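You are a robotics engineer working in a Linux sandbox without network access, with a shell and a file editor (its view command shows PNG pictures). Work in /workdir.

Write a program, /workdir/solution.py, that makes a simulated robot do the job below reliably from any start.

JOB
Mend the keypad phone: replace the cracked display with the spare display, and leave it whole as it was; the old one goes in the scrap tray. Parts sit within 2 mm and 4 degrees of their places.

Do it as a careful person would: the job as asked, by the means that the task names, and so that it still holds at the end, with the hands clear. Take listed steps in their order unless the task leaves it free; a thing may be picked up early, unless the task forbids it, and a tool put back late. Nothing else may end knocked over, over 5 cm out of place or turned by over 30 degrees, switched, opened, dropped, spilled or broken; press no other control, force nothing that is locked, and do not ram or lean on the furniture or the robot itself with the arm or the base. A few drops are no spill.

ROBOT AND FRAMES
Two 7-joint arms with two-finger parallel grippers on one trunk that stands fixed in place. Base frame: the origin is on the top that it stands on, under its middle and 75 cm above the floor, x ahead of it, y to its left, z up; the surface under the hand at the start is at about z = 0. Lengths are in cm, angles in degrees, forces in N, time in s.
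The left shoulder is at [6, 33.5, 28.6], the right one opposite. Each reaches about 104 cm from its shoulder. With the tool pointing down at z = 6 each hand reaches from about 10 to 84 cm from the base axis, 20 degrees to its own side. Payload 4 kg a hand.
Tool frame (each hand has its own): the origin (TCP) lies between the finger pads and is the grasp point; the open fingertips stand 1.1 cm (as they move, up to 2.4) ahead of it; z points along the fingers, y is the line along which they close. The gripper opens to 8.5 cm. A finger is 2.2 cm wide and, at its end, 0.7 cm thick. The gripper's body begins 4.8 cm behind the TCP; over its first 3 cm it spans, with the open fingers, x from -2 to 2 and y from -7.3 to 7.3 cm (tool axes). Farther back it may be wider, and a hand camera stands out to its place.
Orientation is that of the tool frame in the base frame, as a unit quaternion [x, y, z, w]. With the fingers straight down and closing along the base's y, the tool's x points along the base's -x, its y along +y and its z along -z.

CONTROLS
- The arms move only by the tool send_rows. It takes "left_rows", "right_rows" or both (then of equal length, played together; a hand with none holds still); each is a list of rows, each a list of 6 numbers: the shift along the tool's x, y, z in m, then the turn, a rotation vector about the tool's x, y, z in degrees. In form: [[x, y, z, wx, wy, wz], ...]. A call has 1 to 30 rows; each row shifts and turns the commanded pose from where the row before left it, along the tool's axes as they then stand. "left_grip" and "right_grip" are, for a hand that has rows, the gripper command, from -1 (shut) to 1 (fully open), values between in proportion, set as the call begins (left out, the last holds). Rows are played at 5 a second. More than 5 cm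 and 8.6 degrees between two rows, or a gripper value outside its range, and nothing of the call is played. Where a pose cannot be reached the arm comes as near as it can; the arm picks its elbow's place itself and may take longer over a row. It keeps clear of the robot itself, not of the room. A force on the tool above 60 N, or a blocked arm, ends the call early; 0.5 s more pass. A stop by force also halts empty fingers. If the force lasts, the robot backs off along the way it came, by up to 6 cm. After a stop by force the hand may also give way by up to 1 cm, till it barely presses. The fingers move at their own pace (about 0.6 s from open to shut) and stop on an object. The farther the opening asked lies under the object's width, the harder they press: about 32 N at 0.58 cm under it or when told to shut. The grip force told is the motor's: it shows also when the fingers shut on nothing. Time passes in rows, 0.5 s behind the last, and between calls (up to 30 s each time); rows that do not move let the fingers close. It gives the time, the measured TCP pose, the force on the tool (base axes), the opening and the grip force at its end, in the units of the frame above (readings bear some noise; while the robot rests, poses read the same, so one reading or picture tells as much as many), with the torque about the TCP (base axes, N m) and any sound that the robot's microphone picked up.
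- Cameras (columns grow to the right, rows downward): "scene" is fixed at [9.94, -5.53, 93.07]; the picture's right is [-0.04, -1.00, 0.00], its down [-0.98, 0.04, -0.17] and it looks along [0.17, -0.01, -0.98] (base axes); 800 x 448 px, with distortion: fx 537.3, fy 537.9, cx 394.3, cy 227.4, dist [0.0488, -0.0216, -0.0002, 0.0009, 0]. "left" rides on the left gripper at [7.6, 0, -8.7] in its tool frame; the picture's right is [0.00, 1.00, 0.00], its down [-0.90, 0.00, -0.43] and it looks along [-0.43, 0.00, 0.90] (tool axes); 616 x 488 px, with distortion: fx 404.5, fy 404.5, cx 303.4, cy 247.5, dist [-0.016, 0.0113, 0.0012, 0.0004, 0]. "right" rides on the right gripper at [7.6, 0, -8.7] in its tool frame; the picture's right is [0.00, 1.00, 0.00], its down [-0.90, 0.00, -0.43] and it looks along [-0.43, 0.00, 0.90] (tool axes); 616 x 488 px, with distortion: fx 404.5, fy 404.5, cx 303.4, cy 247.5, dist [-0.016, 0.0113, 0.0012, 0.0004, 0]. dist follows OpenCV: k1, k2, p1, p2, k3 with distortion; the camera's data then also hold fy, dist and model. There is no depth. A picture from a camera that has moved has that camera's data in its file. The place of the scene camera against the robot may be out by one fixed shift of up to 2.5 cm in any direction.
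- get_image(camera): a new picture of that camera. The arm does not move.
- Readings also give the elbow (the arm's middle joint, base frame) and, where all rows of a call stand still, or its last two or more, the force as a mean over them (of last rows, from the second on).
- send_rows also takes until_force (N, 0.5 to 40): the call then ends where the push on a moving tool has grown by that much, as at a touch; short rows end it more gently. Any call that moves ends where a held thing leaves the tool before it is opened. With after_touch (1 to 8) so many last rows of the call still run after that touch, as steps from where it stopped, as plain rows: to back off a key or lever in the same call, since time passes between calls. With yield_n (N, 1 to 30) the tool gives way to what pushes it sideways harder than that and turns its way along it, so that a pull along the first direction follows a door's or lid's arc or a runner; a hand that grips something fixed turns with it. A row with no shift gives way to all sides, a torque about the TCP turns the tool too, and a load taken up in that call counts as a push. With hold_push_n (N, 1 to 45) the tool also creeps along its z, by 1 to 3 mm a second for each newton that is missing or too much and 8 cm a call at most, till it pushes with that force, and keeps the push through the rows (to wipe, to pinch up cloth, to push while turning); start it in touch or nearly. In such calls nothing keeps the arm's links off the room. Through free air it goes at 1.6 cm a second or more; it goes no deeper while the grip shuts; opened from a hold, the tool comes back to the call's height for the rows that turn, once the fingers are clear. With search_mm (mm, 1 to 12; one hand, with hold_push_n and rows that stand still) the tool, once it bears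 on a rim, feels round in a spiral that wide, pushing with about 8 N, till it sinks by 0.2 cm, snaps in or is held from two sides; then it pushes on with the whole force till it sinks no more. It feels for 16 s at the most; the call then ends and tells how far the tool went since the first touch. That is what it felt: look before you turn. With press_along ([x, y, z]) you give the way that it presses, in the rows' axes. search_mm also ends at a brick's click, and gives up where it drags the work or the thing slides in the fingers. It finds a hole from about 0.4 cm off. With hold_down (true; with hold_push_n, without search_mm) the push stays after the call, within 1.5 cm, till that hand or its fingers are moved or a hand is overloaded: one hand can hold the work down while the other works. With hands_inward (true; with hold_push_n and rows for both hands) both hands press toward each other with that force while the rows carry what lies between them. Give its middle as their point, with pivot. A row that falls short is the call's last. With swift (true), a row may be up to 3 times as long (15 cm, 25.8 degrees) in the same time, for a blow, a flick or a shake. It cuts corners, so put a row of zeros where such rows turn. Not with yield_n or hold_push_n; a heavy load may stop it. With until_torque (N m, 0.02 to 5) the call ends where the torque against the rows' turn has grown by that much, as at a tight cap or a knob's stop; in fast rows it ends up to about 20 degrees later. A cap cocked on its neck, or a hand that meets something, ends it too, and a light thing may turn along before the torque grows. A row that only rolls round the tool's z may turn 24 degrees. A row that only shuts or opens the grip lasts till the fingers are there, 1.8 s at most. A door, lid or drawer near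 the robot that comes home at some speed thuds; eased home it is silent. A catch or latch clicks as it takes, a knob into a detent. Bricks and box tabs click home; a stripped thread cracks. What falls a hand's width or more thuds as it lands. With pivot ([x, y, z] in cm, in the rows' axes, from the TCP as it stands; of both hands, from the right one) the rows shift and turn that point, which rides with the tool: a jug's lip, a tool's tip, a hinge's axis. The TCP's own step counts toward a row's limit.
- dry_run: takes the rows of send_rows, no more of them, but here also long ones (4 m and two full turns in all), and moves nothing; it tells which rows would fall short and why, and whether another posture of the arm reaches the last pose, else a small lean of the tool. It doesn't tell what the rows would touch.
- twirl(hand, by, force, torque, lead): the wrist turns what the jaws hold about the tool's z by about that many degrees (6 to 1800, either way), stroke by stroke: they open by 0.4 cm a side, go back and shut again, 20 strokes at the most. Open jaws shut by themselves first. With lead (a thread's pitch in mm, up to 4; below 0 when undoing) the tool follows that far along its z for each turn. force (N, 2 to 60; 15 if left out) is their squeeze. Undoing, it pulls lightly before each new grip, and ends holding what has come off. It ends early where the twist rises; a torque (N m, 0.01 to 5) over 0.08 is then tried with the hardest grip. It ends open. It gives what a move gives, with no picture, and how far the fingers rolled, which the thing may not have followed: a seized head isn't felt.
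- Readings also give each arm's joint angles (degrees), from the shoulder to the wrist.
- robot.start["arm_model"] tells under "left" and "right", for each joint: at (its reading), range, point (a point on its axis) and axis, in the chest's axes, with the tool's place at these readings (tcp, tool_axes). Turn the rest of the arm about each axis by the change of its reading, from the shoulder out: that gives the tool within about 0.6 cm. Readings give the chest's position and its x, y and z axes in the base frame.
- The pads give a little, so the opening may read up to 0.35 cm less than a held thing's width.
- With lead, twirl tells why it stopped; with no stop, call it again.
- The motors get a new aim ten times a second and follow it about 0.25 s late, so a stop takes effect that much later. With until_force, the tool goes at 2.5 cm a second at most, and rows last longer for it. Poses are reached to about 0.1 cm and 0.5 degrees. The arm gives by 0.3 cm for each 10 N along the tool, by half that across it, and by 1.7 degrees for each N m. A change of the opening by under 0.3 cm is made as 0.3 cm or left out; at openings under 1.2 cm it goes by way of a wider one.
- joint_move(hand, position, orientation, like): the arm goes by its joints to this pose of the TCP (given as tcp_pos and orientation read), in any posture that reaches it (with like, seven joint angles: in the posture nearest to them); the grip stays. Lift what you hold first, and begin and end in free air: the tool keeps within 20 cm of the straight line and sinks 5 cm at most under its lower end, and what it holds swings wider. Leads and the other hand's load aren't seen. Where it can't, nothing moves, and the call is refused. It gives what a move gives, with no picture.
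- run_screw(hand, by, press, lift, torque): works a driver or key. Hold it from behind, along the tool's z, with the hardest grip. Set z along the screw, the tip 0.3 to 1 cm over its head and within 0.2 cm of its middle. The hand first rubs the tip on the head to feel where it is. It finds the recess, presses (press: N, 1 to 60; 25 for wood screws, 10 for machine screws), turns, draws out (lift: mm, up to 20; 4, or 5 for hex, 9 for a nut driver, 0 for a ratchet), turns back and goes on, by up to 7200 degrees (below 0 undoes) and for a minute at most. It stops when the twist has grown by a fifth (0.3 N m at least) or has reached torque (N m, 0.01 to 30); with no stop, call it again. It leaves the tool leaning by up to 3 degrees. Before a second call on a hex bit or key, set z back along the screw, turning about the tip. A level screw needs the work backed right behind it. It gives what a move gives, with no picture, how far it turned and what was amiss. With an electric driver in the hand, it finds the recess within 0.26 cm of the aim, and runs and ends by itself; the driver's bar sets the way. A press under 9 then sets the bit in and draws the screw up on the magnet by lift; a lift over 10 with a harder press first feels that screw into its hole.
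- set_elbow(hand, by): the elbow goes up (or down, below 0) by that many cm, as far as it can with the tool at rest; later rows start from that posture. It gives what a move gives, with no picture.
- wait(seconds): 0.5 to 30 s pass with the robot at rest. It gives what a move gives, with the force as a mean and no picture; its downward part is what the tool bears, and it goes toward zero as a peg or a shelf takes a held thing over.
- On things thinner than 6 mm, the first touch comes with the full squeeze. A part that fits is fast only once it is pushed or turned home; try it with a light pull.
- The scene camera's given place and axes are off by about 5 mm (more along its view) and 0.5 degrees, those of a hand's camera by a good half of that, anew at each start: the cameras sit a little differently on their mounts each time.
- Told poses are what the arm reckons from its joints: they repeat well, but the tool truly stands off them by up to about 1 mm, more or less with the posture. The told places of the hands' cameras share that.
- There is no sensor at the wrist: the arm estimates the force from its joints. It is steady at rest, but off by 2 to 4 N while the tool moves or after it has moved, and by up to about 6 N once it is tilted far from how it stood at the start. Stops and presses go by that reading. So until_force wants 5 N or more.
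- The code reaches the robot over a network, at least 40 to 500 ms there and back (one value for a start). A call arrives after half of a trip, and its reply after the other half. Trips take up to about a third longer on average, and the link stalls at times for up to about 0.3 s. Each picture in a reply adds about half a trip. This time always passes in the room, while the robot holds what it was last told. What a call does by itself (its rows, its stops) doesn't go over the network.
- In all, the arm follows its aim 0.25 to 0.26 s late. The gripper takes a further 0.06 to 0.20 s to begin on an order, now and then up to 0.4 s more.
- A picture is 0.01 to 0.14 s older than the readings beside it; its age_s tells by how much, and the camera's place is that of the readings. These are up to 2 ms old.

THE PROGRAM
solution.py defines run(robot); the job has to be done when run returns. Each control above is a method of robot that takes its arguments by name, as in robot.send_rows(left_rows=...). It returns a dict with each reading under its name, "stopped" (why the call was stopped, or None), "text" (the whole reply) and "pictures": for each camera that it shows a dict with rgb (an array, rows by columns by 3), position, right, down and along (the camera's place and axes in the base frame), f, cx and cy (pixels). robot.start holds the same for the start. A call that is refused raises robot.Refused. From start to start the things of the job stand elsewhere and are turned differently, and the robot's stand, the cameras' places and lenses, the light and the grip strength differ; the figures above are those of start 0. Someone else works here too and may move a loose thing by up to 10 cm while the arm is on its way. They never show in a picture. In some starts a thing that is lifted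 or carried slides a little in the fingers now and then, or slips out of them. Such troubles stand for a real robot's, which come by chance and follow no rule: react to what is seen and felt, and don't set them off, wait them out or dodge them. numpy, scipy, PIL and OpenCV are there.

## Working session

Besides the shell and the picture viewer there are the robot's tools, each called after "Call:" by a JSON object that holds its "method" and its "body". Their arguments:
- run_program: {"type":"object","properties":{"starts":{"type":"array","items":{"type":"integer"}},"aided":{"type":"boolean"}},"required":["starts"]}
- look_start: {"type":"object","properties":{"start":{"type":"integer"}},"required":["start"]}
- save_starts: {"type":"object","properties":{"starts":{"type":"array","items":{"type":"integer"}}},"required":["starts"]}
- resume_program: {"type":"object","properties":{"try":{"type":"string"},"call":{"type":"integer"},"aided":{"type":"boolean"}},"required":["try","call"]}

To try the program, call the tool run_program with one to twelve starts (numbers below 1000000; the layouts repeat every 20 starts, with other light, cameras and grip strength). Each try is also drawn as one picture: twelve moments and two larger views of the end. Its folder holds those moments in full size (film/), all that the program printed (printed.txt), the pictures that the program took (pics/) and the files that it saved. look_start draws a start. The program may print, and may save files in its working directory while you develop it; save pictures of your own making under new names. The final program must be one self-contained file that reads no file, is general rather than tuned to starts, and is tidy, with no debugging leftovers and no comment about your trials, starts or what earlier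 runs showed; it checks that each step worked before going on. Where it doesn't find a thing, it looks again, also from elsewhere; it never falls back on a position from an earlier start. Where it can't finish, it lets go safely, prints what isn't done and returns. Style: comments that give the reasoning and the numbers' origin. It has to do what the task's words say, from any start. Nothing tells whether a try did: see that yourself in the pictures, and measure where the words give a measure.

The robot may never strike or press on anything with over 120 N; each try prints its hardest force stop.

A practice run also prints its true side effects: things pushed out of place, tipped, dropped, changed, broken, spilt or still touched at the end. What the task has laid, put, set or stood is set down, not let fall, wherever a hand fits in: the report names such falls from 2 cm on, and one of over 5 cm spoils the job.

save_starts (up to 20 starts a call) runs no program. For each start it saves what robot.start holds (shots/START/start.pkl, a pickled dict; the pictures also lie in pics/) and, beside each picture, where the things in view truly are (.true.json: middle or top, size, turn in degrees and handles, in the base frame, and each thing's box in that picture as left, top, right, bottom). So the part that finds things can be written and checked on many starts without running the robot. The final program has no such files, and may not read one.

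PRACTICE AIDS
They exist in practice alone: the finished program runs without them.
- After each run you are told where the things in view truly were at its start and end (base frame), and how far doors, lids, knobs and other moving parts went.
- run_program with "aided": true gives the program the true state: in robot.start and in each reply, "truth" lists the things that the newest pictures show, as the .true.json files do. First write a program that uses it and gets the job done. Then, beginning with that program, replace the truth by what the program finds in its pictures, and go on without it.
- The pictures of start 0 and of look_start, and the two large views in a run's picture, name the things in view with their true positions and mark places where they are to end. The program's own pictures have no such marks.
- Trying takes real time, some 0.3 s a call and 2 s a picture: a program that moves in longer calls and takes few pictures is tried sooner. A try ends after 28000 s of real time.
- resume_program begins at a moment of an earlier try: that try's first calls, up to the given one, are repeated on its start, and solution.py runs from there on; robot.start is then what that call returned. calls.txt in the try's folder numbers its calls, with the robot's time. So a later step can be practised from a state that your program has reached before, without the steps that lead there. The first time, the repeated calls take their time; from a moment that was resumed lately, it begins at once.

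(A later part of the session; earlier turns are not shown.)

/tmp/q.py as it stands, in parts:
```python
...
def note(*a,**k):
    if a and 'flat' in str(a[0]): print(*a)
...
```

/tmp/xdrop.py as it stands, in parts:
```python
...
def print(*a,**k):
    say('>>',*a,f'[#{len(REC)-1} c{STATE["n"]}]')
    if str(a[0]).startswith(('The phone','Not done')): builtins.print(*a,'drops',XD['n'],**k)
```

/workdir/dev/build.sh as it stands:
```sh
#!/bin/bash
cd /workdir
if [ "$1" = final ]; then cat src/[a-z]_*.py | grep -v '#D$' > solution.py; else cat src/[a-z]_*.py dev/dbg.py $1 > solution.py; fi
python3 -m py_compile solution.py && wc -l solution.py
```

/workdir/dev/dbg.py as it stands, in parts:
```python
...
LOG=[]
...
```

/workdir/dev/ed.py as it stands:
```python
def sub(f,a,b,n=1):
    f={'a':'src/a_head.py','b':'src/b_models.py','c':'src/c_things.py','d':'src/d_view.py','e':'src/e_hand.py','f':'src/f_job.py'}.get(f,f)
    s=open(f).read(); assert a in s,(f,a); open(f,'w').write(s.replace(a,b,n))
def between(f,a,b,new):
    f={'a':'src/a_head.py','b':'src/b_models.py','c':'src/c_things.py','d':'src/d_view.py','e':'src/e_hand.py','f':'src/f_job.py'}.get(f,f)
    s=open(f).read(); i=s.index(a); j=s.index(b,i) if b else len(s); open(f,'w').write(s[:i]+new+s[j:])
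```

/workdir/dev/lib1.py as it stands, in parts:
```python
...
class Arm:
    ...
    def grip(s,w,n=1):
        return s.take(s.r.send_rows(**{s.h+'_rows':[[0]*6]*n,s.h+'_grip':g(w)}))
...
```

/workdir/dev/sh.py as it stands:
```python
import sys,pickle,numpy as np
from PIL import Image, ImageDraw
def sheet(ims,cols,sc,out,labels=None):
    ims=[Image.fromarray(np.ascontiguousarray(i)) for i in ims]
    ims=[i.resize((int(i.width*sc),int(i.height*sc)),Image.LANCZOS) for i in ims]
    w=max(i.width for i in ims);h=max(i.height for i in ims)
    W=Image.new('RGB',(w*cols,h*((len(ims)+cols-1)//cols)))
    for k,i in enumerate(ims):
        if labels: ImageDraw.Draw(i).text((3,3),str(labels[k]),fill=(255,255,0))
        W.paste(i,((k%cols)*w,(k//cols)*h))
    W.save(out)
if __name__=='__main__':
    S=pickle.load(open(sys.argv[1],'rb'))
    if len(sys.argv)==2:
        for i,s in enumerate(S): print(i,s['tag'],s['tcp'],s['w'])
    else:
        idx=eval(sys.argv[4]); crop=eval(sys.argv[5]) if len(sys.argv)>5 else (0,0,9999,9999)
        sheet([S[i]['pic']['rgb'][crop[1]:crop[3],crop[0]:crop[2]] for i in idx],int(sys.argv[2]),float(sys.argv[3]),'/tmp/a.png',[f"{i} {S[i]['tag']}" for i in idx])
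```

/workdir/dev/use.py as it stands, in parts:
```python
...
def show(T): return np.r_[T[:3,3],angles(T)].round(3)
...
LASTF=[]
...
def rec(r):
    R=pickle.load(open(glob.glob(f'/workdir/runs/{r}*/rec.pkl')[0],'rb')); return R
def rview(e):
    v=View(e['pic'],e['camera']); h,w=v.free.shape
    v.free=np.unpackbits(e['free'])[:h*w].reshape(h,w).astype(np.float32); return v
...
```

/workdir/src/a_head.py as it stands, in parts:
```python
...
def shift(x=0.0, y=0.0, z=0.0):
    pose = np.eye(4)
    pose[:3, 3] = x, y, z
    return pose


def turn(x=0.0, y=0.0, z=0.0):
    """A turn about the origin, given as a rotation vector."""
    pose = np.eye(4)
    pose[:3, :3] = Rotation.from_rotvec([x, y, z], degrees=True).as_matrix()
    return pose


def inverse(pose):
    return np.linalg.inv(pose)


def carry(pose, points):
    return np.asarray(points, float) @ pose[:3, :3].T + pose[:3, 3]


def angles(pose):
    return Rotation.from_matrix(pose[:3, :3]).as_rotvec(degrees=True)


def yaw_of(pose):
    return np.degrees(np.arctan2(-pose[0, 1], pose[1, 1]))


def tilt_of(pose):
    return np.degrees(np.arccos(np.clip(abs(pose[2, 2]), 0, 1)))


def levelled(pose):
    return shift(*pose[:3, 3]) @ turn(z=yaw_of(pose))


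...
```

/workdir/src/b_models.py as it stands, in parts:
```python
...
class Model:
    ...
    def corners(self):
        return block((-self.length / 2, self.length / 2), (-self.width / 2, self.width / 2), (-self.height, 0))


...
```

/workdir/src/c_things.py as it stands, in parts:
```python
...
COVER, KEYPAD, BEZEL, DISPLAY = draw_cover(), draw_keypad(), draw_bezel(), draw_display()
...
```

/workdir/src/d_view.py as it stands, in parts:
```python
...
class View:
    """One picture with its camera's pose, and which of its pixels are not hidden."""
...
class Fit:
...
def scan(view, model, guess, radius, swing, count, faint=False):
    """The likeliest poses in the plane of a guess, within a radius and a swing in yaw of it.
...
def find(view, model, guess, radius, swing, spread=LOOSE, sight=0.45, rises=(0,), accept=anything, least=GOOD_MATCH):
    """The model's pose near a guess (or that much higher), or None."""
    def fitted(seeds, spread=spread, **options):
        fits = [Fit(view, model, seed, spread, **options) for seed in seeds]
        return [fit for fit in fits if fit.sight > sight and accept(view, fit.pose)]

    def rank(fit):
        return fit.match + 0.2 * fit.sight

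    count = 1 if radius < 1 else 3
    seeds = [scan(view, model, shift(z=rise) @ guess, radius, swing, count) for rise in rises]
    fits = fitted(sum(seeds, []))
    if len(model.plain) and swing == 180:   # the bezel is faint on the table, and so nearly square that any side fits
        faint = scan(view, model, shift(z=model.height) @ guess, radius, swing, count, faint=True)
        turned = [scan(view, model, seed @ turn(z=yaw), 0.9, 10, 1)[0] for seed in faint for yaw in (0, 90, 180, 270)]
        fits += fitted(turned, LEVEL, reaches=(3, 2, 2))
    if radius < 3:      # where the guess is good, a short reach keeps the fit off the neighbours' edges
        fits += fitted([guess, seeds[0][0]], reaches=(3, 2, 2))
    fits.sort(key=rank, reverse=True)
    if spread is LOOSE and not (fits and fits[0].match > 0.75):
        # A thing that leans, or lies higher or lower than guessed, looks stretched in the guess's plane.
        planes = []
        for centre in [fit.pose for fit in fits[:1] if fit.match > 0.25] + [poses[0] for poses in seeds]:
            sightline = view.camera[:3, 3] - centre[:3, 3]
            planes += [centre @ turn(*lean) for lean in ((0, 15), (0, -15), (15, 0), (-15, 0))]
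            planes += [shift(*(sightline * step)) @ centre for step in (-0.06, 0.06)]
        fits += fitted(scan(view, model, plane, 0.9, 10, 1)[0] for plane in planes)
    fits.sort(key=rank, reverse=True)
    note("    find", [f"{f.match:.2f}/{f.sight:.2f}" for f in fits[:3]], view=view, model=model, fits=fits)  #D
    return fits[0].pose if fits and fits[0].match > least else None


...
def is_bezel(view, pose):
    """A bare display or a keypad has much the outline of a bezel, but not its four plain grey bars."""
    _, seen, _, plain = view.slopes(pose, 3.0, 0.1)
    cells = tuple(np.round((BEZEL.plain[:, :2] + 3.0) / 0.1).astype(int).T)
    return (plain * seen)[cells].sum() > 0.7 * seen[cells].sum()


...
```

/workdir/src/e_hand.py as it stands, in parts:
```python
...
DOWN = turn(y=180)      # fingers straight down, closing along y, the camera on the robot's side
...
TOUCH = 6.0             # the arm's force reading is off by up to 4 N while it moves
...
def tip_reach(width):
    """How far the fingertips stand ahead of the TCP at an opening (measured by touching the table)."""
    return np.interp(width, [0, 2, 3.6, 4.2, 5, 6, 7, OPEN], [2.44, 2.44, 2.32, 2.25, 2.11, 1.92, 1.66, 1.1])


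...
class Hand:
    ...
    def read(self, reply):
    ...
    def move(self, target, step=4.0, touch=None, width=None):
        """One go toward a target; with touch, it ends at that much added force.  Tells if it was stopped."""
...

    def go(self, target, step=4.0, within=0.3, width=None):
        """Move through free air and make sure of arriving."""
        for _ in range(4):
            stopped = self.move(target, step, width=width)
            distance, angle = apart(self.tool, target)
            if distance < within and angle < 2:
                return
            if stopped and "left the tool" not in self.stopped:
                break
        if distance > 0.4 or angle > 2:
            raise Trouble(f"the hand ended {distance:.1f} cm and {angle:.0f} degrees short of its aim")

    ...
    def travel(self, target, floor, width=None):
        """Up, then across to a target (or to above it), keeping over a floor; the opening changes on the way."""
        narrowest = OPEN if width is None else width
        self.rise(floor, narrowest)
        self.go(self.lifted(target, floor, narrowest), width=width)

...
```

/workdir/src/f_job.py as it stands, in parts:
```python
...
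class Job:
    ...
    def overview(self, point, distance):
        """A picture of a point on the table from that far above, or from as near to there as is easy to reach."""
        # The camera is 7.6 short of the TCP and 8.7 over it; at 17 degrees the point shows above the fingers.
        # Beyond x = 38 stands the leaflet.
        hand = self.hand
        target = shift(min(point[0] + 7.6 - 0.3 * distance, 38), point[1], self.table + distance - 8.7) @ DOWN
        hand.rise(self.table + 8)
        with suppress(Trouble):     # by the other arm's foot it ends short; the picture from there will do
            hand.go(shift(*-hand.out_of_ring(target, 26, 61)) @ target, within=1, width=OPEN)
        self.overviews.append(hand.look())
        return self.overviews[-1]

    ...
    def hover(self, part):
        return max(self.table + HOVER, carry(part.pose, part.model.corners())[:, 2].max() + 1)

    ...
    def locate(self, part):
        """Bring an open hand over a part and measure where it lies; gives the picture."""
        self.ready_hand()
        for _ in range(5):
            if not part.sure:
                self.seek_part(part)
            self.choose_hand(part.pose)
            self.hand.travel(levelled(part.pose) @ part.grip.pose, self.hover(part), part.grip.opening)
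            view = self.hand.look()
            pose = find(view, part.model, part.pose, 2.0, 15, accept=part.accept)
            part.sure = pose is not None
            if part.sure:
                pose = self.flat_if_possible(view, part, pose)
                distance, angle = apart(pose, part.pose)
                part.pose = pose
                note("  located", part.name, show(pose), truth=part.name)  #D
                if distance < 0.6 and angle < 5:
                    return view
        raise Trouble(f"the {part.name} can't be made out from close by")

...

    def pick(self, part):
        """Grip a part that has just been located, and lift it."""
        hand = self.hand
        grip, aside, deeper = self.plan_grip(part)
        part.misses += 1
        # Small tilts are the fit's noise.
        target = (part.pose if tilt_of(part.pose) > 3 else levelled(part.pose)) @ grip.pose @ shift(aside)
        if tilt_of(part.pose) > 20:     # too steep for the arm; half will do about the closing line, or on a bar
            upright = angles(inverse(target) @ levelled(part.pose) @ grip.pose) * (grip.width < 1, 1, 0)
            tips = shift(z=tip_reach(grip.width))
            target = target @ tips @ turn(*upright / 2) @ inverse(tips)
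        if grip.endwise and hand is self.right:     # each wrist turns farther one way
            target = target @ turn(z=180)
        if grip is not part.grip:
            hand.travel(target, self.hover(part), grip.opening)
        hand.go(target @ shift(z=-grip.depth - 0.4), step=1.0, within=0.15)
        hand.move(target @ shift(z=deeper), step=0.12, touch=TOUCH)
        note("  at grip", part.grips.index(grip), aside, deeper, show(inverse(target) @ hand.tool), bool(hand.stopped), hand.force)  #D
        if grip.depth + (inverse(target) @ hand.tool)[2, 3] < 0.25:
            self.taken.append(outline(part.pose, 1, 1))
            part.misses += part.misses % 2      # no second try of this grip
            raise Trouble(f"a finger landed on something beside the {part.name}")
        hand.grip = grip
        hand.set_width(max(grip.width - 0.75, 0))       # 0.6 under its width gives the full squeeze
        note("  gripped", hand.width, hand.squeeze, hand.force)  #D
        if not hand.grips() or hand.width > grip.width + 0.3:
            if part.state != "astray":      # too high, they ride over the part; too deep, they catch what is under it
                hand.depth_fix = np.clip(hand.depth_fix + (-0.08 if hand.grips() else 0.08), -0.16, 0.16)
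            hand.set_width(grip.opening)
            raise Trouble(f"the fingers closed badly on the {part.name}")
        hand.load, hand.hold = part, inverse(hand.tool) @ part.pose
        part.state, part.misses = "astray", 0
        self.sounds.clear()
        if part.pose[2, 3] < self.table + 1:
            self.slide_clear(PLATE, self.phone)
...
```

Call:
{"method": "resume_program", "body": {"try": "065_start28", "call": 38, "aided": true}}

```text
start 28: the program ran to its end; ended at 135 s after 48 calls; force stops 0; side effects: none; picture: runs/066_start28/film.png
truly, at the start (base frame, cm): spare display middle [11.8, 9.7, 1.3], turned -101.0 degrees; keypad middle [21.2, -5.0, 2.3], turned -90.0 degrees; display bezel middle [26.3, -5.0, 2.2], turned -90.0 degrees; phone cover middle [23.8, -5.0, 2.2], turned -90.0 degrees; cracked display middle [26.5, -5.0, 2.2], turned -90.0 degrees; scrap top [28.4, -26.2, 0.4], turned -70.0 degrees; leaflet middle [52.8, 0.1, 13.3], turned -90.0 degrees; scrap tray middle [28.4, -26.2, 1.1], turned -70.0 degrees; keypad phone middle [23.8, -5.0, 1.5], turned -90.0 degrees; parts mat middle [18.1, 13.1, 0.6], turned -101.0 degrees
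truly, at the end (base frame, cm): spare display middle [11.8, 9.7, 1.3], turned -101.0 degrees; keypad middle [21.3, 5.8, 1.4], turned -101.0 degrees; display bezel middle [26.2, -5.0, 2.2], turned -90.0 degrees; phone cover middle [23.7, -14.1, 0.4], turned -90.0 degrees; cracked display middle [26.5, -5.0, 2.2], turned -90.0 degrees; scrap top [28.4, -26.2, 0.4], turned -70.0 degrees; parts mat middle [18.1, 13.1, 0.6], turned -101.0 degrees; keypad phone middle [23.8, -5.0, 1.5], turned -90.0 degrees; leaflet middle [52.8, 0.1, 13.3], turned -90.0 degrees
The phone is whole again with the spare display, and the cracked one is in the scrap tray.
```

```bash
cd /workdir; grep -v "flat?\|^STEP\|      mv" runs/066_start28/log.txt | cut -c1-170 | sed -n 3,16p; sed -n 446,480p runs/065_start26/log.txt | cut -c1-190 | grep -v "    #"
cp dev/xres.py /tmp/x.py; cat >> /tmp/x.py <<'E'

XS={'phone':(28.8,-5),'mat':(24.5,13.6,0),'tray':(21.2,-19,-13),'cover':('stowed',(27.6,19,1.8,0)),'keypad':('stowed',(29.1,7.1,1.8,0)),'bezel':('astray',(30.1,7.4,3.8,0)),
'spare display':('stowed',(19,9.1,1.5,0)),'step':3,'last':4}
E
dev/build.sh /tmp/x.py
```

```text
    #2 c6 COVER ['0.82/1.00', '0.82/1.00', '0.82/1.00']
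    #3 c8 COVER ['0.90/1.00', '0.90/1.00', '0.89/1.00']
  located cover [ 22.673  -0.656   2.157 -34.433  -0.512   2.65 ] TRUE [22.6, -0.9, 1.8] 3 t35
  at grip 3 0 0.0 [-0.026 -0.008 -0.025 -0.043 -0.054  0.108] False [ 0.  -0.2  0.2]
  gripped 0.84 31.1 [ 0.1 -0.3  0.6]
    #4 c16 COVER ['0.95/0.54', '0.92/0.54', '0.65/0.62']
  hold [  0.005   0.23   -0.002 -16.663  -1.476   0.558] 0.84  TRUE [22.7, -0.8, 5.1] 3 t34
    #5 c19 COVER ['0.93/0.54', '0.92/0.54', '0.89/0.55']
  hold [  0.039   0.292  -0.05  -16.218  -1.78    0.558] 0.84  TRUE [23.8, -14.1, 3.7] 0 t0
  lowered True [-0.03   0.025 -0.015 -0.019 -0.2   -0.071] [-0.1 -1.   1.8]
    #6 c26 COVER ['0.82/1.00', '0.81/1.00', '0.16/1.00']
  located cover [ 23.747 -14.19    0.917  -0.114  -0.026   0.132] TRUE [23.7, -14.1, 0.4] 0 t0
    #7 c28 KEYPAD ['0.94/1.00', '0.94/1.00', '0.93/1.00']
  located keypad [21.271 -4.979  2.79  -0.382 -0.031  0.2  ] TRUE [21.2, -4.9, 2.3] 0 t0
  TOUCH bezel 0.044 [0.14  0.182 0.054 0.096] True
      mv [-0.028 -0.02   1.4    0.     0.    -0.   ] err [ 0.036 -0.002 -1.29   0.117 -0.342 -0.116] [-1.3  1.5  0.1] STOP
  pushed [ 0.006 -0.044  0.008  0.444  0.628  0.63 ]
      mv [ 0.121 -0.013 -2.201 -0.461  0.571  0.   ] err [ 0.019 -0.     0.022 -0.346  0.456  0.   ] [-0.8  0.4 -0.3] 
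      mv [-0.142  0.063  0.082  1.254 -1.508  0.158] err [ 0.043  0.024 -0.059 -0.345  0.457  0.301] [-1.1  1.1  0.1] 
  located bezel [26.452 -5.008  2.507 -0.031  0.189  0.444] TRUE [26.2, -5.0, 2.3] 1 t0
  on phone [-0.022 -0.018  0.073 -0.047  0.086  0.658] phone [23.778 -4.98   1.996  0.016  0.103 -0.214]
  CHECK bezel 0.047 [0.104 0.111 0.09  0.096]
      mv [ 0.026 -0.003  0.879  0.104 -0.137 -0.119] err [ 0.013 -0.012  0.05  -0.346  0.457  0.33 ] [-2.1 -0.1  0.9] 
      mv [-0.01  -0.001  2.585  0.104 -0.137 -0.099] err [-0.037 -0.042 -2.05  -0.114 -0.115 -0.014] [-1.5  2.6  3. ] STOP
  pressed 24 [ 0.02  -0.055  0.104  0.098 -0.217  0.673]
      mv [-0.003  0.003 -1.689  0.     0.     0.   ] err [ 0.04   0.02   0.139 -0.     0.115  0.   ] [-1.8  0.8 -0.8] 
      mv [ 0.025  0.036 -0.012  0.114  0.081  0.014] err [ 0.013 -0.022  0.119 -0.115 -0.    -0.014] [-1.8  0.8 -0.8] 
  located bezel [26.488 -5.01   2.467 -0.165  0.18   0.39 ] TRUE [26.2, -5.0, 2.3] 1 t0
  on phone [-0.026 -0.01   0.073 -0.169  0.122  0.549] phone [23.817 -4.992  1.953  0.003  0.058 -0.159]
  CHECK bezel 0.046 [0.11  0.108 0.093 0.09 ]
      mv [-0.039  0.004  1.114  0.034  0.     0.058] err [ 0.088  0.07   0.009 -0.229 -0.001 -0.068] [-1.7  0.5  0. ] 
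      mv [-0.026 -0.024  2.597  0.069  0.     0.02 ] err [-0.011 -0.06  -2.061 -0.114 -0.23   0.047] [-0.7  0.9  2.1] STOP
  pressed 32 [-0.004 -0.065  0.127  0.111 -0.287  0.503]
      mv [-0.007  0.003 -1.709 -0.     0.     0.   ] err [ 0.03   0.13   0.089  0.228  0.344 -0.   ] [-2.1  1.  -0.7] 
      mv [ 0.003  0.021 -0.018  0.045  0.126 -0.047] err [0.057 0.1   0.07  0.114 0.23  0.047] [0.1 1.3 0.3] 
  located bezel [26.511 -4.951  2.489 -0.154  0.284 -0.14 ] TRUE [26.2, -5.0, 2.3] 0 t0
  on phone [-0.016  0.02   0.071 -0.193  0.148  0.04 ] phone [23.829 -4.962  1.981  0.038  0.135 -0.18 ]
  CHECK bezel 0.021 [0.11  0.106 0.09  0.086]
>> fit the bezel: the bezel is not down on its seat [#85 c328]
STEP fit the bezel [call 328 t 408.8]
      mv [-0.041  0.028  0.234 -0.034 -0.069  0.516] err [ 0.001  0.041  0.035  0.115  0.229 -0.025] [-1.5  1.6  0.9] 
  located bezel [26.5   -4.965  2.496  0.01   0.118 -0.125] TRUE [26.2, -5.0, 2.3] 0 t0
1414 solution.py
```

Call:
{"method": "resume_program", "body": {"try": "065_start24", "call": 110, "aided": true}}

```text
start 24: the program ran to its end; ended at 420 s after 193 calls; force stops 7, the hardest at 72 N; side effects: none; picture: runs/067_start24/film.png
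truly, at the start (base frame, cm): spare display middle [19.0, 9.1, 1.3], turned -90.0 degrees; keypad middle [26.2, -5.0, 2.3], turned -90.0 degrees; display bezel middle [31.3, -5.0, 2.2], turned -90.0 degrees; phone cover middle [28.8, -5.0, 2.2], turned -90.0 degrees; cracked display middle [31.5, -5.0, 2.2], turned -90.0 degrees; scrap top [21.2, -19.0, 0.4], turned -103.0 degrees; leaflet middle [57.6, 1.8, 13.3], turned -90.0 degrees; parts mat middle [24.5, 13.6, 0.6], turned -90.0 degrees; keypad phone middle [28.8, -5.0, 1.5], turned -90.0 degrees; scrap tray middle [21.2, -19.0, 1.1], turned -103.0 degrees; shield can middle [44.5, 47.2, 1.2], turned -90.0 degrees
truly, at the end (base frame, cm): spare display middle [19.4, 9.9, 1.3], turned -89.0 degrees; keypad middle [29.5, 8.8, 1.4], turned -118.0 degrees; display bezel middle [30.1, 5.9, 1.2], turned -71.0 degrees; phone cover middle [27.8, 19.8, 1.4], turned -89.0 degrees; cracked display middle [31.5, -5.0, 2.2], turned -90.0 degrees; scrap top [21.2, -19.0, 0.4], turned -103.0 degrees; keypad phone middle [28.8, -5.0, 1.5], turned -90.0 degrees; scrap tray middle [21.2, -19.0, 1.1], turned -103.0 degrees; leaflet middle [57.6, 1.8, 13.3], turned -90.0 degrees; short cover plate middle [26.1, 51.2, 1.2], turned -90.0 degrees; parts mat middle [24.8, 14.5, 0.6], turned -89.0 degrees; aerial module middle [35.9, 51.4, 1.3], turned -90.0 degrees; side key module middle [35.9, 56.2, 1.3], turned -90.0 degrees; parts mat middle [35.3, 53.0, 0.6], turned -90.0 degrees; card reader middle [44.5, 52.6, 1.2], turned -90.0 degrees; shield can middle [44.5, 47.2, 1.2], turned -90.0 degrees
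take off the bezel: a finger landed on something beside the bezel
take off the bezel: the hand ended 1.2 cm and 2 degrees short of its aim
take off the bezel: the hand ended 0.8 cm and 1 degrees short of its aim
take off the bezel: a finger landed on something beside the bezel
  !! MOVED parts mat [24.6, 13.8, 0.6] [24.4, 14.2, 0.6] -89.0
take off the bezel: the hand ended 1.2 cm and 1 degrees short of its aim
take off the bezel: the hand ended 1.2 cm and 1 degrees short of its aim
take off the bezel: a finger landed on something beside the bezel
  !! MOVED parts mat [24.4, 14.2, 0.6] [24.7, 14.3, 0.6] -89.0
take off the bezel: the hand ended 0.6 cm and 1 degrees short of its aim
take off the bezel: the hand ended 0.9 cm and 1 degrees short of its aim
take off the bezel: the hand ended 0.5 cm and 1 degrees short of its aim
take off the bezel: the hand ended 0.9 cm and 0 degrees short of its aim
take off the bezel: the hand ended 0.7 cm and 1 degrees short of its aim
Not done: gave up trying to take off the bezel.
Not in the phone: spare display, bezel, keypad, cover
The cracked display is not in the scrap tray.
```

```bash
cd /workdir; grep -v "flat?\|^STEP\|    #" runs/067_start24/log.txt | grep -B3 "short of its aim" | cut -c1-170 | head -12
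python3 - <<'E'
exec(open('/workdir/dev/ed.py').read())
sub('f','''        if tilt_of(part.pose) > 20:     # too steep for the arm; half will do about the closing line, or on a bar
            upright = angles(inverse(target) @ levelled(part.pose) @ grip.pose) * (grip.width < 1, 1, 0)
            tips = shift(z=tip_reach(grip.width))
            target = target @ tips @ turn(*upright / 2) @ inverse(tips)
''','''        pitch = angles(inverse(target) @ levelled(part.pose) @ grip.pose)[1]
        if abs(pitch) > 20:     # too steep for the wrist; about the closing line, the pads don't mind half of it
            tips = shift(z=tip_reach(grip.width))
            target = target @ tips @ turn(y=pitch / 2) @ inverse(tips)
''')
sub('f','''        hand.go(target @ shift(z=-grip.depth - 0.4), step=1.0, within=0.15)
''','''        fallen = part.state == "astray"     # so something higher may stand beside it
        hand.go(target @ shift(z=-grip.depth - 0.4), step=1.0, within=0.15, touch=2 * TOUCH if fallen else None)
''')
sub('f','''[2, 3] < 0.25:
            self.taken''','''[2, 3] < (0.15 if fallen else 0.25):
            self.taken''')
sub('f','''            if part.state != "astray":      # too high''','''            if not fallen:      # too high''')
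sub('e','''    def go(self, target, step=4.0, within=0.3, width=None):''','''    def go(self, target, step=4.0, within=0.3, touch=None, width=None):''')
sub('e','''self.move(target, step, width=width)
            distance''','''self.move(target, step, touch, width)
            distance''')
E
dev/build.sh /tmp/x.py
```

```text
      mv [-0.441 -0.014  1.078  0.116 -0.775  0.395] err [ 0.415  0.097 -1.023  0.333  1.189 -0.579] [ -5.9 -12.1  53.3] 
      mv [-0.435 -0.096  1.015 -0.333 -1.189  0.579] err [ 0.573  0.034 -1.08   0.582  1.425 -0.313] [-1.5 -1.2  2.7] STOP
    stopped: s are from after the stop); the commanded pose is now the measured one [28.85  2.73  3.37] [-1.5 -1.2  2.7]
>> take off the bezel: the hand ended 1.2 cm and 2 degrees short of its aim [#13 c42]
--
      mv [-0.306 -0.006  0.706 -0.206 -0.967  0.622] err [ 0.325  0.031 -0.704  0.018  0.35  -0.034] [-7.7 -6.  49.7] 
      mv [-0.329 -0.031  0.702 -0.018 -0.35   0.034] err [ 0.356 -0.037 -0.748  0.349  0.844 -0.189] [-1.2 -0.5  3.1] STOP
    stopped: s are from after the stop); the commanded pose is now the measured one [28.99  3.04  3.43] [-1.2 -0.5  3.1]
>> take off the bezel: the hand ended 0.8 cm and 1 degrees short of its aim [#15 c53]
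--
      mv [-0.135  0.042  1.042  0.208  0.065 -0.04 ] err [ 0.144 -0.293 -0.88   0.272 -0.132 -0.194] [ -2.4 -13.2  41.8] 
      mv [-0.143  0.297  0.879 -0.272  0.132  0.194] err [ 0.081 -0.241 -1.128  0.439 -0.354 -0.293] [-2.6 -4.1  7.3] STOP
1415 solution.py
```

Call:
{"method": "resume_program", "body": {"try": "065_start24", "call": 110, "aided": true}}

```text
start 24: the program ran to its end; ended at 383 s after 138 calls; force stops 0; side effects: none; picture: runs/068_start24/film.png
truly, at the start (base frame, cm): spare display middle [19.0, 9.1, 1.3], turned -90.0 degrees; keypad middle [26.2, -5.0, 2.3], turned -90.0 degrees; display bezel middle [31.3, -5.0, 2.2], turned -90.0 degrees; phone cover middle [28.8, -5.0, 2.2], turned -90.0 degrees; cracked display middle [31.5, -5.0, 2.2], turned -90.0 degrees; scrap top [21.2, -19.0, 0.4], turned -103.0 degrees; leaflet middle [57.6, 1.8, 13.3], turned -90.0 degrees; parts mat middle [24.5, 13.6, 0.6], turned -90.0 degrees; keypad phone middle [28.8, -5.0, 1.5], turned -90.0 degrees; scrap tray middle [21.2, -19.0, 1.1], turned -103.0 degrees; shield can middle [44.5, 47.2, 1.2], turned -90.0 degrees
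truly, at the end (base frame, cm): spare display middle [19.0, 9.2, 1.3], turned -90.0 degrees; keypad middle [29.1, 7.2, 1.4], turned -94.0 degrees; display bezel middle [29.9, 4.4, 1.1], turned -65.0 degrees; phone cover middle [27.7, 18.9, 1.4], turned -90.0 degrees; cracked display middle [31.5, -5.0, 2.2], turned -90.0 degrees; scrap top [21.2, -19.0, 0.4], turned -103.0 degrees; keypad phone middle [28.8, -5.0, 1.5], turned -90.0 degrees; scrap tray middle [21.2, -19.0, 1.1], turned -103.0 degrees; leaflet middle [57.6, 1.8, 13.3], turned -90.0 degrees; parts mat middle [24.5, 13.7, 0.6], turned -90.0 degrees; short cover plate middle [26.1, 51.2, 1.2], turned -90.0 degrees; aerial module middle [35.9, 51.4, 1.3], turned -90.0 degrees; side key module middle [35.9, 56.2, 1.3], turned -90.0 degrees; parts mat middle [35.3, 53.0, 0.6], turned -90.0 degrees; card reader middle [44.5, 52.6, 1.2], turned -90.0 degrees; shield can middle [44.5, 47.2, 1.2], turned -90.0 degrees
take off the bezel: the hand ended 1.7 cm and 3 degrees short of its aim
take off the bezel: the hand ended 1.1 cm and 2 degrees short of its aim
take off the bezel: the hand ended 1.1 cm and 0 degrees short of its aim
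take off the bezel: the hand ended 1.0 cm and 0 degrees short of its aim
take off the bezel: the hand ended 1.1 cm and 0 degrees short of its aim
take off the bezel: the hand ended 1.0 cm and 0 degrees short of its aim
take off the bezel: the hand ended 1.6 cm and 0 degrees short of its aim
take off the bezel: the hand ended 1.2 cm and 0 degrees short of its aim
take off the bezel: the hand ended 0.7 cm and 1 degrees short of its aim
take off the bezel: the hand ended 1.2 cm and 2 degrees short of its aim
take off the bezel: the hand ended 0.9 cm and 0 degrees short of its aim
take off the bezel: the hand ended 1.7 cm and 0 degrees short of its aim
Not done: gave up trying to take off the bezel.
Not in the phone: spare display, bezel, keypad, cover
The cracked display is not in the scrap tray.
```

```bash
cd /workdir; grep -v "flat?\|^STEP\|    #" runs/068_start24/log.txt | grep -B3 "short of its aim" | cut -c1-170 | head -20
```

```text
      mv [-0.212  0.027  0.012  0.009 -0.048  0.34 ] err [-0.008  0.024  0.011 -0.029  0.159 -0.187] [-0.5 -0.1 -1.2] 
  located bezel [ 31.351   3.59   -1.154  15.885  23.98  -67.893] TRUE [30.0, 4.5, 1.2] 21 t29
      mv [-0.53   0.029  4.848  0.497 13.486  0.155] err [ 0.583  0.013 -1.64   0.141 -2.942 -0.281] [-0.4 -0.2 -0.2] STOP
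>> take off the bezel: the hand ended 1.7 cm and 3 degrees short of its aim [#8 c22]
--
      mv [-0.509  0.173 -0.037  0.037 -0.067  0.47 ] err [ 0.007 -0.015 -0.029 -0.124  0.224  0.134] [-1.9  0.1 -1. ] 
  located bezel [ 31.131   3.829  -0.453  16.718  25.148 -67.033] TRUE [30.0, 4.5, 1.2] 21 t28
      mv [-0.303 -0.082  4.163  0.397 14.161 -0.392] err [ 0.254  0.029 -1.023  0.176 -2.484  0.082] [-0.3 -0.6  0. ] STOP
>> take off the bezel: the hand ended 1.1 cm and 2 degrees short of its aim [#11 c30]
--
      mv [ 0.012  0.027 -0.352  0.109 -0.268  0.082] err [ 0.075  0.029  0.011 -0.159 -0.03   0.001] [-1.9 -0.8 -1.5] 
      mv [-0.478 -1.911 -0.187 -0.191 14.934 -0.365] err [ 0.055 -0.125  0.108 -0.461 -0.426  0.143] [ 1.3 -2.1 -1.2] 
      mv [-1.302  0.017  4.142  0.138  0.128 -0.043] err [ 0.355  0.017 -1.004  0.152 -0.139  0.126] [-0.3 -0.4  1.9] STOP
>> take off the bezel: the hand ended 1.1 cm and 0 degrees short of its aim [#12 c36]
--
      mv [ 0.026  0.015 -0.347 -0.021  0.111 -0.022] err [ 0.011  0.026 -0.006 -0.     0.     0.   ] [-0.4  0.3 -2.6] 
      mv [-0.209 -2.023 -0.196  0.003 14.459 -0.249] err [-0.004 -0.008 -0.021  0.239 -0.346  0.195] [-1.8  0.5 -1.9] 
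      mv [-1.246  0.004  3.998 -0.072  0.104 -0.059] err [ 0.295  0.032 -0.921 -0.062  0.011  0.061] [-0.5  1.2 -1.6] STOP
>> take off the bezel: the hand ended 1.0 cm and 0 degrees short of its aim [#19 c62]
--
```

```bash
cd /workdir; grep "located bezel" runs/067_start24/log.txt | cut -c1-130 | head -5; grep -v "flat?\|^STEP\|      mv" runs/068_start24/log.txt | sed -n 3,12p | cut -c1-150;  awk '/#26 c109/{f=1} f' runs/065_start24/log.txt | grep -v "flat?\|^STEP\|      mv" | sed -n 2,12p | cut -c1-150; python3 - <<'E'
exec(open('/workdir/dev/use.py').read())
R=rec('068_start24')
for k in range(2,9):
    for n,fs in R[k]['finds']:
        print(k,n,R[k]['camera'][:3,3].round(1),[(show(p).round(1).tolist(),round(m,2)) for p,m,s in fs[:2]])
E
```

```text
  located bezel [ 31.211   3.717  -0.452  17.007  25.274 -67.332] TRUE [30.0, 4.5, 1.2] 21 t29
  located bezel [ 31.356   3.571  -1.057  15.707  24.196 -67.924] TRUE [30.0, 4.5, 1.2] 21 t29
  located bezel [ 31.316   3.609  -1.054  15.634  24.231 -67.832] TRUE [30.0, 4.5, 1.2] 21 t29
  located bezel [ 30.278   4.053  -0.31   24.099  31.823 -65.747] TRUE [29.3, 4.4, 1.1] 20 t26
  located bezel [ 30.511   3.769  -0.312  16.084  23.122 -68.25 ] TRUE [29.3, 4.4, 1.1] 20 t26
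    #2 c6 BEZEL ['0.75/1.00', '0.53/1.00', '0.52/1.00']
    #3 c8 BEZEL ['0.62/1.00', '0.61/1.00', '0.61/1.00']
  CHANGE HANDS
  calibrate [-0.188  0.311  0.179 -0.202  0.008  0.09 ] 0.86
  calibrate [-0.188  0.313  0.175 -0.178  0.011  0.102] 0.79
    #6 c17 BEZEL ['0.71/1.00', '0.64/1.00', '0.57/1.00']
  located bezel [ 31.213   3.753  -0.385  17.111  25.393 -67.248] TRUE [30.0, 4.5, 1.2] 21 t29
    #7 c19 BEZEL ['0.69/1.00', '0.67/1.00', '0.67/1.00']
  located bezel [ 31.335   3.589  -1.021  16.311  24.117 -67.758] TRUE [30.0, 4.5, 1.2] 21 t29
    #8 c21 BEZEL ['0.70/1.00', '0.70/1.00', '0.69/1.00']
    #27 c112 KEYPAD ['0.75/1.00', '0.71/1.00', '0.71/1.00']
    #28 c114 KEYPAD ['0.71/1.00', '0.71/1.00', '0.70/1.00']
  located keypad [29.154  7.001  1.789 -0.262 -0.032 -0.165] TRUE [29.1, 7.1, 1.4] 0 t0
    #29 c117 BEZEL ['0.68/1.00', '0.68/1.00', '0.58/1.00']
    #30 c119 BEZEL ['0.60/1.00', '0.60/1.00', '0.45/1.00']
    #31 c121 BEZEL ['0.73/1.00', '0.68/1.00', '0.66/1.00']
    #32 c123 BEZEL ['0.79/1.00', '0.78/1.00', '0.62/1.00']
    #33 c125 BEZEL ['0.84/1.00', '0.83/1.00', '0.55/1.00']
  located bezel [30.19   4.456  1.738 26.686  7.043 20.117] TRUE [30.0, 4.5, 1.2] 21 t29
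  at grip 0 0 -0.1 [ 0.019 -0.045 -0.105  0.411 -0.025  0.137] False [ 2.1 -0.6  0.4]
  gripped 3.53 0.9 [ 2.5 -0.8  1.8]
2 BEZEL [24.8  7.2 18.2] [([30.2, 4.7, 1.9, 23.8, 7.7, 19.2], np.float64(0.75)), ([29.6, 5.3, 3.4, 6.8, 14.4, 11.5], np.float64(0.53))]
3 BEZEL [24.9  4.4 18.2] [([30.8, 4.4, 1.4, 12.3, 23.9, -68.9], np.float64(0.62)), ([30.8, 4.4, 1.3, 12.7, 23.4, -68.9], np.float64(0.61))]
6 BEZEL [27.8 11.7 15.3] [([31.2, 3.8, -0.4, 17.1, 25.4, -67.2], np.float64(0.71)), ([30.9, 4.4, 0.4, 25.4, 38.5, -60.8], np.float64(0.64))]
7 BEZEL [28.2 11.1 15.3] [([31.3, 3.6, -1.0, 16.3, 24.1, -67.8], np.float64(0.69)), ([31.2, 3.7, -0.6, 16.9, 24.8, -67.5], np.float64(0.67))]
8 BEZEL [28.3 10.9 15.3] [([31.4, 3.6, -1.2, 15.9, 24.0, -67.9], np.float64(0.7)), ([31.3, 3.7, -0.9, 16.4, 24.5, -67.7], np.float64(0.7))]
```

```bash
cd /workdir; cat dev/use.py; python3 - <<'E'
exec(open('/workdir/dev/ed.py').read())
sub('d','''        fits += fitted(scan(view, model, plane, 0.9, 10, 1)[0] for plane in planes)
''','''        fits += fitted(scan(view, model, plane, 0.9, 10, 1)[0] for plane in planes)
        if squarish and fits:
            best = max(fits, key=rank).pose
            fits += fitted(scan(view, model, best @ turn(z=yaw), 0.9, 10, 1)[0] for yaw in (90, 180, 270))
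''')
sub('d','''    if len(model.plain) and swing == 180:   # the bezel is faint on the table, and so nearly square that any side fits
''','''    squarish = len(model.plain) and swing == 180
    if squarish:        # the bezel is faint on the table, and so nearly square that any side fits
''')
E
dev/build.sh; cat > /tmp/t.py <<'E'
exec(open('/workdir/dev/use.py').read())
import time
for run,ks,pt in (('068_start24',(2,3),(30.1,5.4)),('067_start24',(2,3,4),(30.1,5.4)),('065_start24',(29,30,31,32),(30.1,5.4))):
    R=rec(run)
    for k in ks:
        r=R[k]; v=View(r['pic'],r['camera']); v.free=np.unpackbits(r['free'])[:v.free.size].reshape(v.free.shape).astype(np.float32) if r['free'].ndim==1 else r['free'].astype(np.float32)
        LOG.clear(); t=time.time()
        acc=lambda view,pose: -0.7<pose[2,3]<5 and tilt_of(pose)<50 and is_bezel(view,pose)
        p=find(v,BEZEL,shift(*pt,0),11,180,rises=BEZEL.height+np.array([.15,1.05,2.1]),accept=acc)
        builtins.print(run,k,None if p is None else show(p).round(1),LOG[-1][-45:],round(time.time()-t,1))
E
python3 /tmp/t.py
```

```text
import sys,os,pickle,glob
sys.path.insert(0,'/workdir/dev')
for f in sorted(glob.glob('/workdir/src/[a-z]_*.py')): exec(compile(open(f).read(),f,'exec'))
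from sh import sheet
np.set_printoptions(precision=3,suppress=True,linewidth=200)
def load(r): return pickle.load(open(glob.glob(f'/workdir/runs/{r}*/shots.pkl')[0],'rb'))
def tool_of(s):
    T=shift(*s['tcp']); T[:3,:3]=s['R']; return T
def show(T): return np.r_[T[:3,3],angles(T)].round(3)
def overlay(view,items,sc=3,pad=25,crop=True):
    im=cv2.resize(view.picture['rgb'],None,fx=sc,fy=sc,interpolation=cv2.INTER_CUBIC); fr=cv2.resize(view.free,None,fx=sc,fy=sc,interpolation=cv2.INTER_NEAREST)
    im[fr<.5]=(im[fr<.5]*.7+np.array([0,0,70])).astype(np.uint8); allp=[]
    for m,T in items:
        if len(m.edges):
            pl,w,f,c=match_edges(view,m,T,2); px=view.project(carry(T,pl)); miss=(px*w).sum(1)-f
            for p,mm,cc in zip(px,miss,c): cv2.circle(im,tuple(((p+.5)*sc-.5).round().astype(int)),1+(sc>2),(0,255,255) if abs(mm)<.8 and cc>.1 else (255,0,255),-1)
            allp.append(px)
        if len(m.spots):
            px=view.project(carry(T,m.spots[:,:3])); allp.append(px)
            for p in px: cv2.circle(im,tuple(((p+.5)*sc-.5).round().astype(int)),2,(0,0,255),-1)
    if crop and allp:
        a=np.vstack(allp)
        if len(a):
            lo=np.maximum(a.min(0)-pad,0).astype(int)*sc; hi=(a.max(0)+pad).astype(int)*sc; im=im[lo[1]:hi[1],lo[0]:hi[0]]
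    return im
LASTF=[]
def note(*a,**k):
    if 'fits' in k: LASTF[:]=k['fits']
def hide_fingers(v,T,w):
    tip=float(np.interp(w,[0,2,3.6,4.2,5,6,7,8.5],[2.44,2.44,2.32,2.25,2.11,1.92,1.66,1.1])); h=w/2
    for sd in (-1,1):
        v.hide(carry(T,block((-1.15,1.15),(sd*(h-.03),sd*(h+.8)),(tip+.03,tip-3.8))))
        v.hide(carry(T,np.vstack([block((-1.0,1.0),(sd*(h+.3),sd*(h+1.7)),[tip-1]),block((-1.9,1.9),(sd*(h+.3),sd*(h+4)),[tip-6])])))
def rec(r):
    R=pickle.load(open(glob.glob(f'/workdir/runs/{r}*/rec.pkl')[0],'rb')); return R
def rview(e):
    v=View(e['pic'],e['camera']); h,w=v.free.shape
    v.free=np.unpackbits(e['free'])[:h*w].reshape(h,w).astype(np.float32); return v
def model_of(n):
    return globals()[n] if n!='PHONE' else draw_board(True)
1391 solution.pyTraceback (most recent call last):
  File "/tmp/t.py", line 7, in <module>
    LOG.clear(); t=time.time()
    ^^^
NameError: name 'LOG' is not defined
```

```bash
cd /workdir; cat > /tmp/t.py <<'E'
exec(open('/workdir/dev/use.py').read())
import time
for run,ks,pt in (('068_start24',(2,3),(30.1,5.4)),('067_start24',(2,3,4),(30.1,5.4)),('065_start24',(29,30,31,32),(30.1,5.4))):
    R=rec(run)
    for k in ks:
        v=rview(R[k]); t=time.time()
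        acc=lambda view,pose: -0.7<pose[2,3]<5 and tilt_of(pose)<50 and is_bezel(view,pose)
        for g in (pt,(30.2,4.7),(30.4,5.0)):
            p=find(v,BEZEL,shift(*g,0),11,180,rises=BEZEL.height+np.array([.15,1.05,2.1]),accept=acc)
            print(run,k,None if p is None else show(p).round(1),[(round(f.match,2),round(yaw_of(f.pose))) for f in LASTF[:3]],round(time.time()-t,1))
E
python3 /tmp/t.py 2>&1 | sed 's/np.float64//g'
```

```text
068_start24 2 [30.2  4.7  1.8 23.7  7.4 19.3] [((0.74), 19), ((0.7), 111), ((0.69), 21)] 8.1
068_start24 2 [30.2  4.7  1.9 23.8  7.7 19.2] [((0.75), 19), ((0.69), 111), ((0.57), -69)] 14.5
068_start24 2 None [((0.48), 16), ((0.44), -160), ((0.43), -83)] 20.7
068_start24 3 [30.3  4.4  1.5 25.7  5.9 19.9] [((0.77), 20), ((0.36), 97), ((0.35), -159)] 3.9
068_start24 3 [30.2  4.5  2.  23.5  8.7 19.6] [((0.68), 19), ((0.62), -69), ((0.62), 111)] 10.2
068_start24 3 [30.2  4.5  2.  23.5  8.7 19.6] [((0.68), 19), ((0.62), -69), ((0.62), 111)] 16.6
067_start24 2 [30.3  4.7  1.7 23.6  6.6 19.5] [((0.68), 19), ((0.6), -160), ((0.57), 111)] 5.9
067_start24 2 [30.3  4.7  1.7 23.6  6.6 19.5] [((0.68), 19), ((0.6), -160), ((0.57), 111)] 11.3
067_start24 2 [30.3  4.7  1.7 23.6  6.6 19.5] [((0.68), 19), ((0.6), -160), ((0.57), 111)] 16.4
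067_start24 3 [30.3  4.4  1.5 25.6  5.9 19.9] [((0.77), 20), ((0.44), 15), ((0.43), -159)] 4.0
067_start24 3 [30.3  4.4  1.5 25.6  5.9 19.9] [((0.77), 20), ((0.44), 15), ((0.43), -159)] 8.0
067_start24 3 [30.3  4.4  1.5 25.6  5.7 20. ] [((0.77), 20), ((0.74), -69), ((0.73), 111)] 14.6
067_start24 4 [29.3  4.1  4.3 18.3 14.9 17.8] [((0.69), 16), ((0.63), 14), ((0.6), 17)] 6.2
067_start24 4 [29.3  4.1  4.3 18.3 14.9 17.8] [((0.69), 16), ((0.63), 14), ((0.6), 17)] 12.3
067_start24 4 [29.3  4.1  4.3 18.3 14.9 17.8] [((0.69), 16), ((0.63), 14), ((0.6), 17)] 18.2
065_start24 29 [30.2  4.6  1.7 23.3  6.6 19.6] [((0.69), 19), ((0.68), 21), ((0.62), -160)] 6.4
065_start24 29 [30.2  4.6  1.7 23.4  6.9 19.6] [((0.69), 19), ((0.67), 21), ((0.62), -160)] 12.5
065_start24 29 [30.2  4.6  1.7 23.3  6.6 19.6] [((0.69), 19), ((0.68), 21), ((0.62), -160)] 18.7
065_start24 30 [30.3  4.4  1.5 25.7  6.  19.9] [((0.74), 20), ((0.73), 20), ((0.72), -69)] 6.2
065_start24 30 [30.3  4.4  1.5 25.7  6.  19.9] [((0.74), 20), ((0.73), 20), ((0.72), -69)] 12.7
065_start24 30 [30.3  4.4  1.5 25.7  6.  19.9] [((0.74), 20), ((0.73), 20), ((0.72), -69)] 19.0
065_start24 31 [ 31.    4.7   0.7  29.4 -22.5 108.5] [((0.8), 111), ((0.73), 23), ((0.72), -69)] 6.1
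065_start24 31 [ 31.    4.7   0.7  29.4 -22.5 108.5] [((0.8), 111), ((0.73), 23), ((0.72), -69)] 12.3
065_start24 31 [ 31.    4.7   0.7  29.4 -22.5 108.5] [((0.8), 111), ((0.73), 23), ((0.72), -69)] 18.4
065_start24 32 [30.4  4.4  1.1 21.   4.2 16.8] [((0.7), 17), ((0.7), 17), ((0.7), 24)] 6.2
065_start24 32 [30.4  4.4  1.1 21.   4.2 16.8] [((0.7), 17), ((0.7), 17), ((0.7), 24)] 12.3
065_start24 32 [30.4  4.4  1.1 21.   4.2 16.8] [((0.7), 17), ((0.7), 17), ((0.7), 24)] 18.7
```

```bash
cd /workdir; python3 - <<'E'
exec(open('/workdir/dev/ed.py').read())
sub('d','''        if squarish and fits:
            best = max(fits, key=rank).pose
            fits += fitted(scan(view, model, best @ turn(z=yaw), 0.9, 10, 1)[0] for yaw in (90, 180, 270))
''','')
sub('d','''    squarish = len(model.plain) and swing == 180
    if squarish:        # the bezel is faint on the table, and so nearly square that any side fits
''','''    if len(model.plain) and swing == 180:   # the bezel is faint on the table, and so nearly square that any side fits
''')
sub('f','''            part.sure = pose is not None
            if part.sure:
''','''            # A part that leans can be mistaken for one that lies otherwise, but then it seems to reach into the table.
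            part.sure = pose is not None and carry(pose, part.model.corners())[:, 2].min() > self.table - 1
            if part.sure:
''')
E
dev/build.sh /tmp/x.py
```

```text
1416 solution.py
```

Call:
{"method": "resume_program", "body": {"try": "065_start24", "call": 110, "aided": true}}

```text
start 24: the program ran to its end; ended at 320 s after 106 calls; force stops 0; side effects: none; picture: runs/069_start24/film.png
truly, at the start (base frame, cm): spare display middle [19.0, 9.1, 1.3], turned -90.0 degrees; keypad middle [26.2, -5.0, 2.3], turned -90.0 degrees; display bezel middle [31.3, -5.0, 2.2], turned -90.0 degrees; phone cover middle [28.8, -5.0, 2.2], turned -90.0 degrees; cracked display middle [31.5, -5.0, 2.2], turned -90.0 degrees; scrap top [21.2, -19.0, 0.4], turned -103.0 degrees; leaflet middle [57.6, 1.8, 13.3], turned -90.0 degrees; parts mat middle [24.5, 13.6, 0.6], turned -90.0 degrees; keypad phone middle [28.8, -5.0, 1.5], turned -90.0 degrees; scrap tray middle [21.2, -19.0, 1.1], turned -103.0 degrees; shield can middle [44.5, 47.2, 1.2], turned -90.0 degrees
truly, at the end (base frame, cm): spare display middle [19.0, 9.2, 1.3], turned -90.0 degrees; keypad middle [28.9, 7.3, 1.4], turned -88.0 degrees; display bezel middle [30.1, 4.2, 1.2], turned -57.0 degrees; phone cover middle [27.6, 18.9, 1.4], turned -90.0 degrees; cracked display middle [31.5, -5.0, 2.2], turned -90.0 degrees; scrap top [21.2, -19.0, 0.4], turned -103.0 degrees; parts mat middle [24.5, 13.7, 0.6], turned -90.0 degrees; keypad phone middle [28.8, -5.0, 1.5], turned -90.0 degrees; leaflet middle [57.6, 1.8, 13.3], turned -90.0 degrees; scrap tray middle [21.2, -19.0, 1.1], turned -103.0 degrees
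take off the bezel: the fingers closed badly on the bezel
take off the bezel: a finger landed on something beside the bezel
take off the bezel: a finger landed on something beside the bezel
take off the bezel: a finger landed on something beside the bezel
take off the bezel: a finger landed on something beside the bezel
take off the bezel: the fingers closed badly on the bezel
take off the bezel: a finger landed on something beside the bezel
take off the bezel: a finger landed on something beside the bezel
take off the bezel: a finger landed on something beside the bezel
take off the bezel: a finger landed on something beside the bezel
take off the bezel: a finger landed on something beside the bezel
take off the bezel: a finger landed on something beside the bezel
Not done: gave up trying to take off the bezel.
Not in the phone: spare display, bezel, keypad, cover
The cracked display is not in the scrap tray.
```

```bash
cd /workdir; python3 - <<'E'
exec(open('/workdir/dev/ed.py').read())
sub('f','''    def pick(self, part):
        """Grip a part that has just been located, and lift it."""
        hand = self.hand
''','''    def nudge(self, part):
        """Push a part off what it leans on: downhill, by its upper edge, with shut fingers."""
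        hand = self.hand
        downhill = part.pose[:2, 2] / np.linalg.norm(part.pose[:2, 2])
        corners = carry(part.pose, part.model.corners()[1::2])
        way = downhill * (((part.pose[:2, 3] - corners[:, :2]) @ downhill).max() + 1.3)     # they are 2.2 wide
        height = np.sort(corners[:, 2])[2:].mean() - part.model.height + tip_reach(0)
        behind = shift(*(part.pose[:2, 3] - way), height) @ turn(z=yaw_of(part.pose)) @ DOWN
        part.sure, part.misses = False, 0
        hand.travel(behind, self.hover(part), 0)
        landed = hand.move(behind, step=0.2, touch=TOUCH)
        hand.move(shift(*way, 0.1 * landed) @ hand.aim, step=0.2, touch=2 * TOUCH)
        note("  NUDGED", way, landed, bool(hand.stopped))  #D

    def pick(self, part):
        """Grip a part that has just been located, and lift it."""
        hand = self.hand
        if part.misses >= 4 and tilt_of(part.pose) > 15:    # two grips have failed
            self.nudge(part)
            self.locate(part)
            hand = self.hand
''')
sub('f','''        hand = self.hand
        if part.misses >= 4 and tilt_of(part.pose) > 15:    # two grips have failed
            self.nudge(part)
            self.locate(part)
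            hand = self.hand
''','''        if part.misses >= 4 and tilt_of(part.pose) > 15:    # two grips have failed
            self.nudge(part)
            self.locate(part)
        hand = self.hand
''')
E
dev/build.sh /tmp/x.py
```

```text
1433 solution.py
```

Call:
{"method": "resume_program", "body": {"try": "065_start24", "call": 110, "aided": true}}

```text
start 24: the program ran to its end; ended at 351 s after 94 calls; force stops 0; side effects: none; picture: runs/070_start24/film.png
truly, at the start (base frame, cm): spare display middle [19.0, 9.1, 1.3], turned -90.0 degrees; keypad middle [26.2, -5.0, 2.3], turned -90.0 degrees; display bezel middle [31.3, -5.0, 2.2], turned -90.0 degrees; phone cover middle [28.8, -5.0, 2.2], turned -90.0 degrees; cracked display middle [31.5, -5.0, 2.2], turned -90.0 degrees; scrap top [21.2, -19.0, 0.4], turned -103.0 degrees; leaflet middle [57.6, 1.8, 13.3], turned -90.0 degrees; parts mat middle [24.5, 13.6, 0.6], turned -90.0 degrees; keypad phone middle [28.8, -5.0, 1.5], turned -90.0 degrees; scrap tray middle [21.2, -19.0, 1.1], turned -103.0 degrees; shield can middle [44.5, 47.2, 1.2], turned -90.0 degrees
truly, at the end (base frame, cm): spare display middle [19.0, 9.1, 1.3], turned -90.0 degrees; keypad middle [29.3, 7.1, 1.4], turned -97.0 degrees; display bezel middle [33.6, -14.1, 0.2], turned -89.0 degrees; phone cover middle [27.7, 18.9, 1.4], turned -90.0 degrees; cracked display middle [31.5, -5.0, 2.2], turned -90.0 degrees; scrap top [21.2, -19.0, 0.4], turned -103.0 degrees; parts mat middle [24.5, 13.6, 0.6], turned -90.0 degrees; keypad phone middle [28.8, -5.0, 1.5], turned -90.0 degrees; leaflet middle [57.6, 1.8, 13.3], turned -90.0 degrees; scrap tray middle [21.2, -19.0, 1.1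], turned -103.0 degrees
take off the bezel: a finger landed on something beside the bezel
take off the bezel: a finger landed on something beside the bezel
The phone is whole again with the spare display, and the cracked one is in the scrap tray.
```

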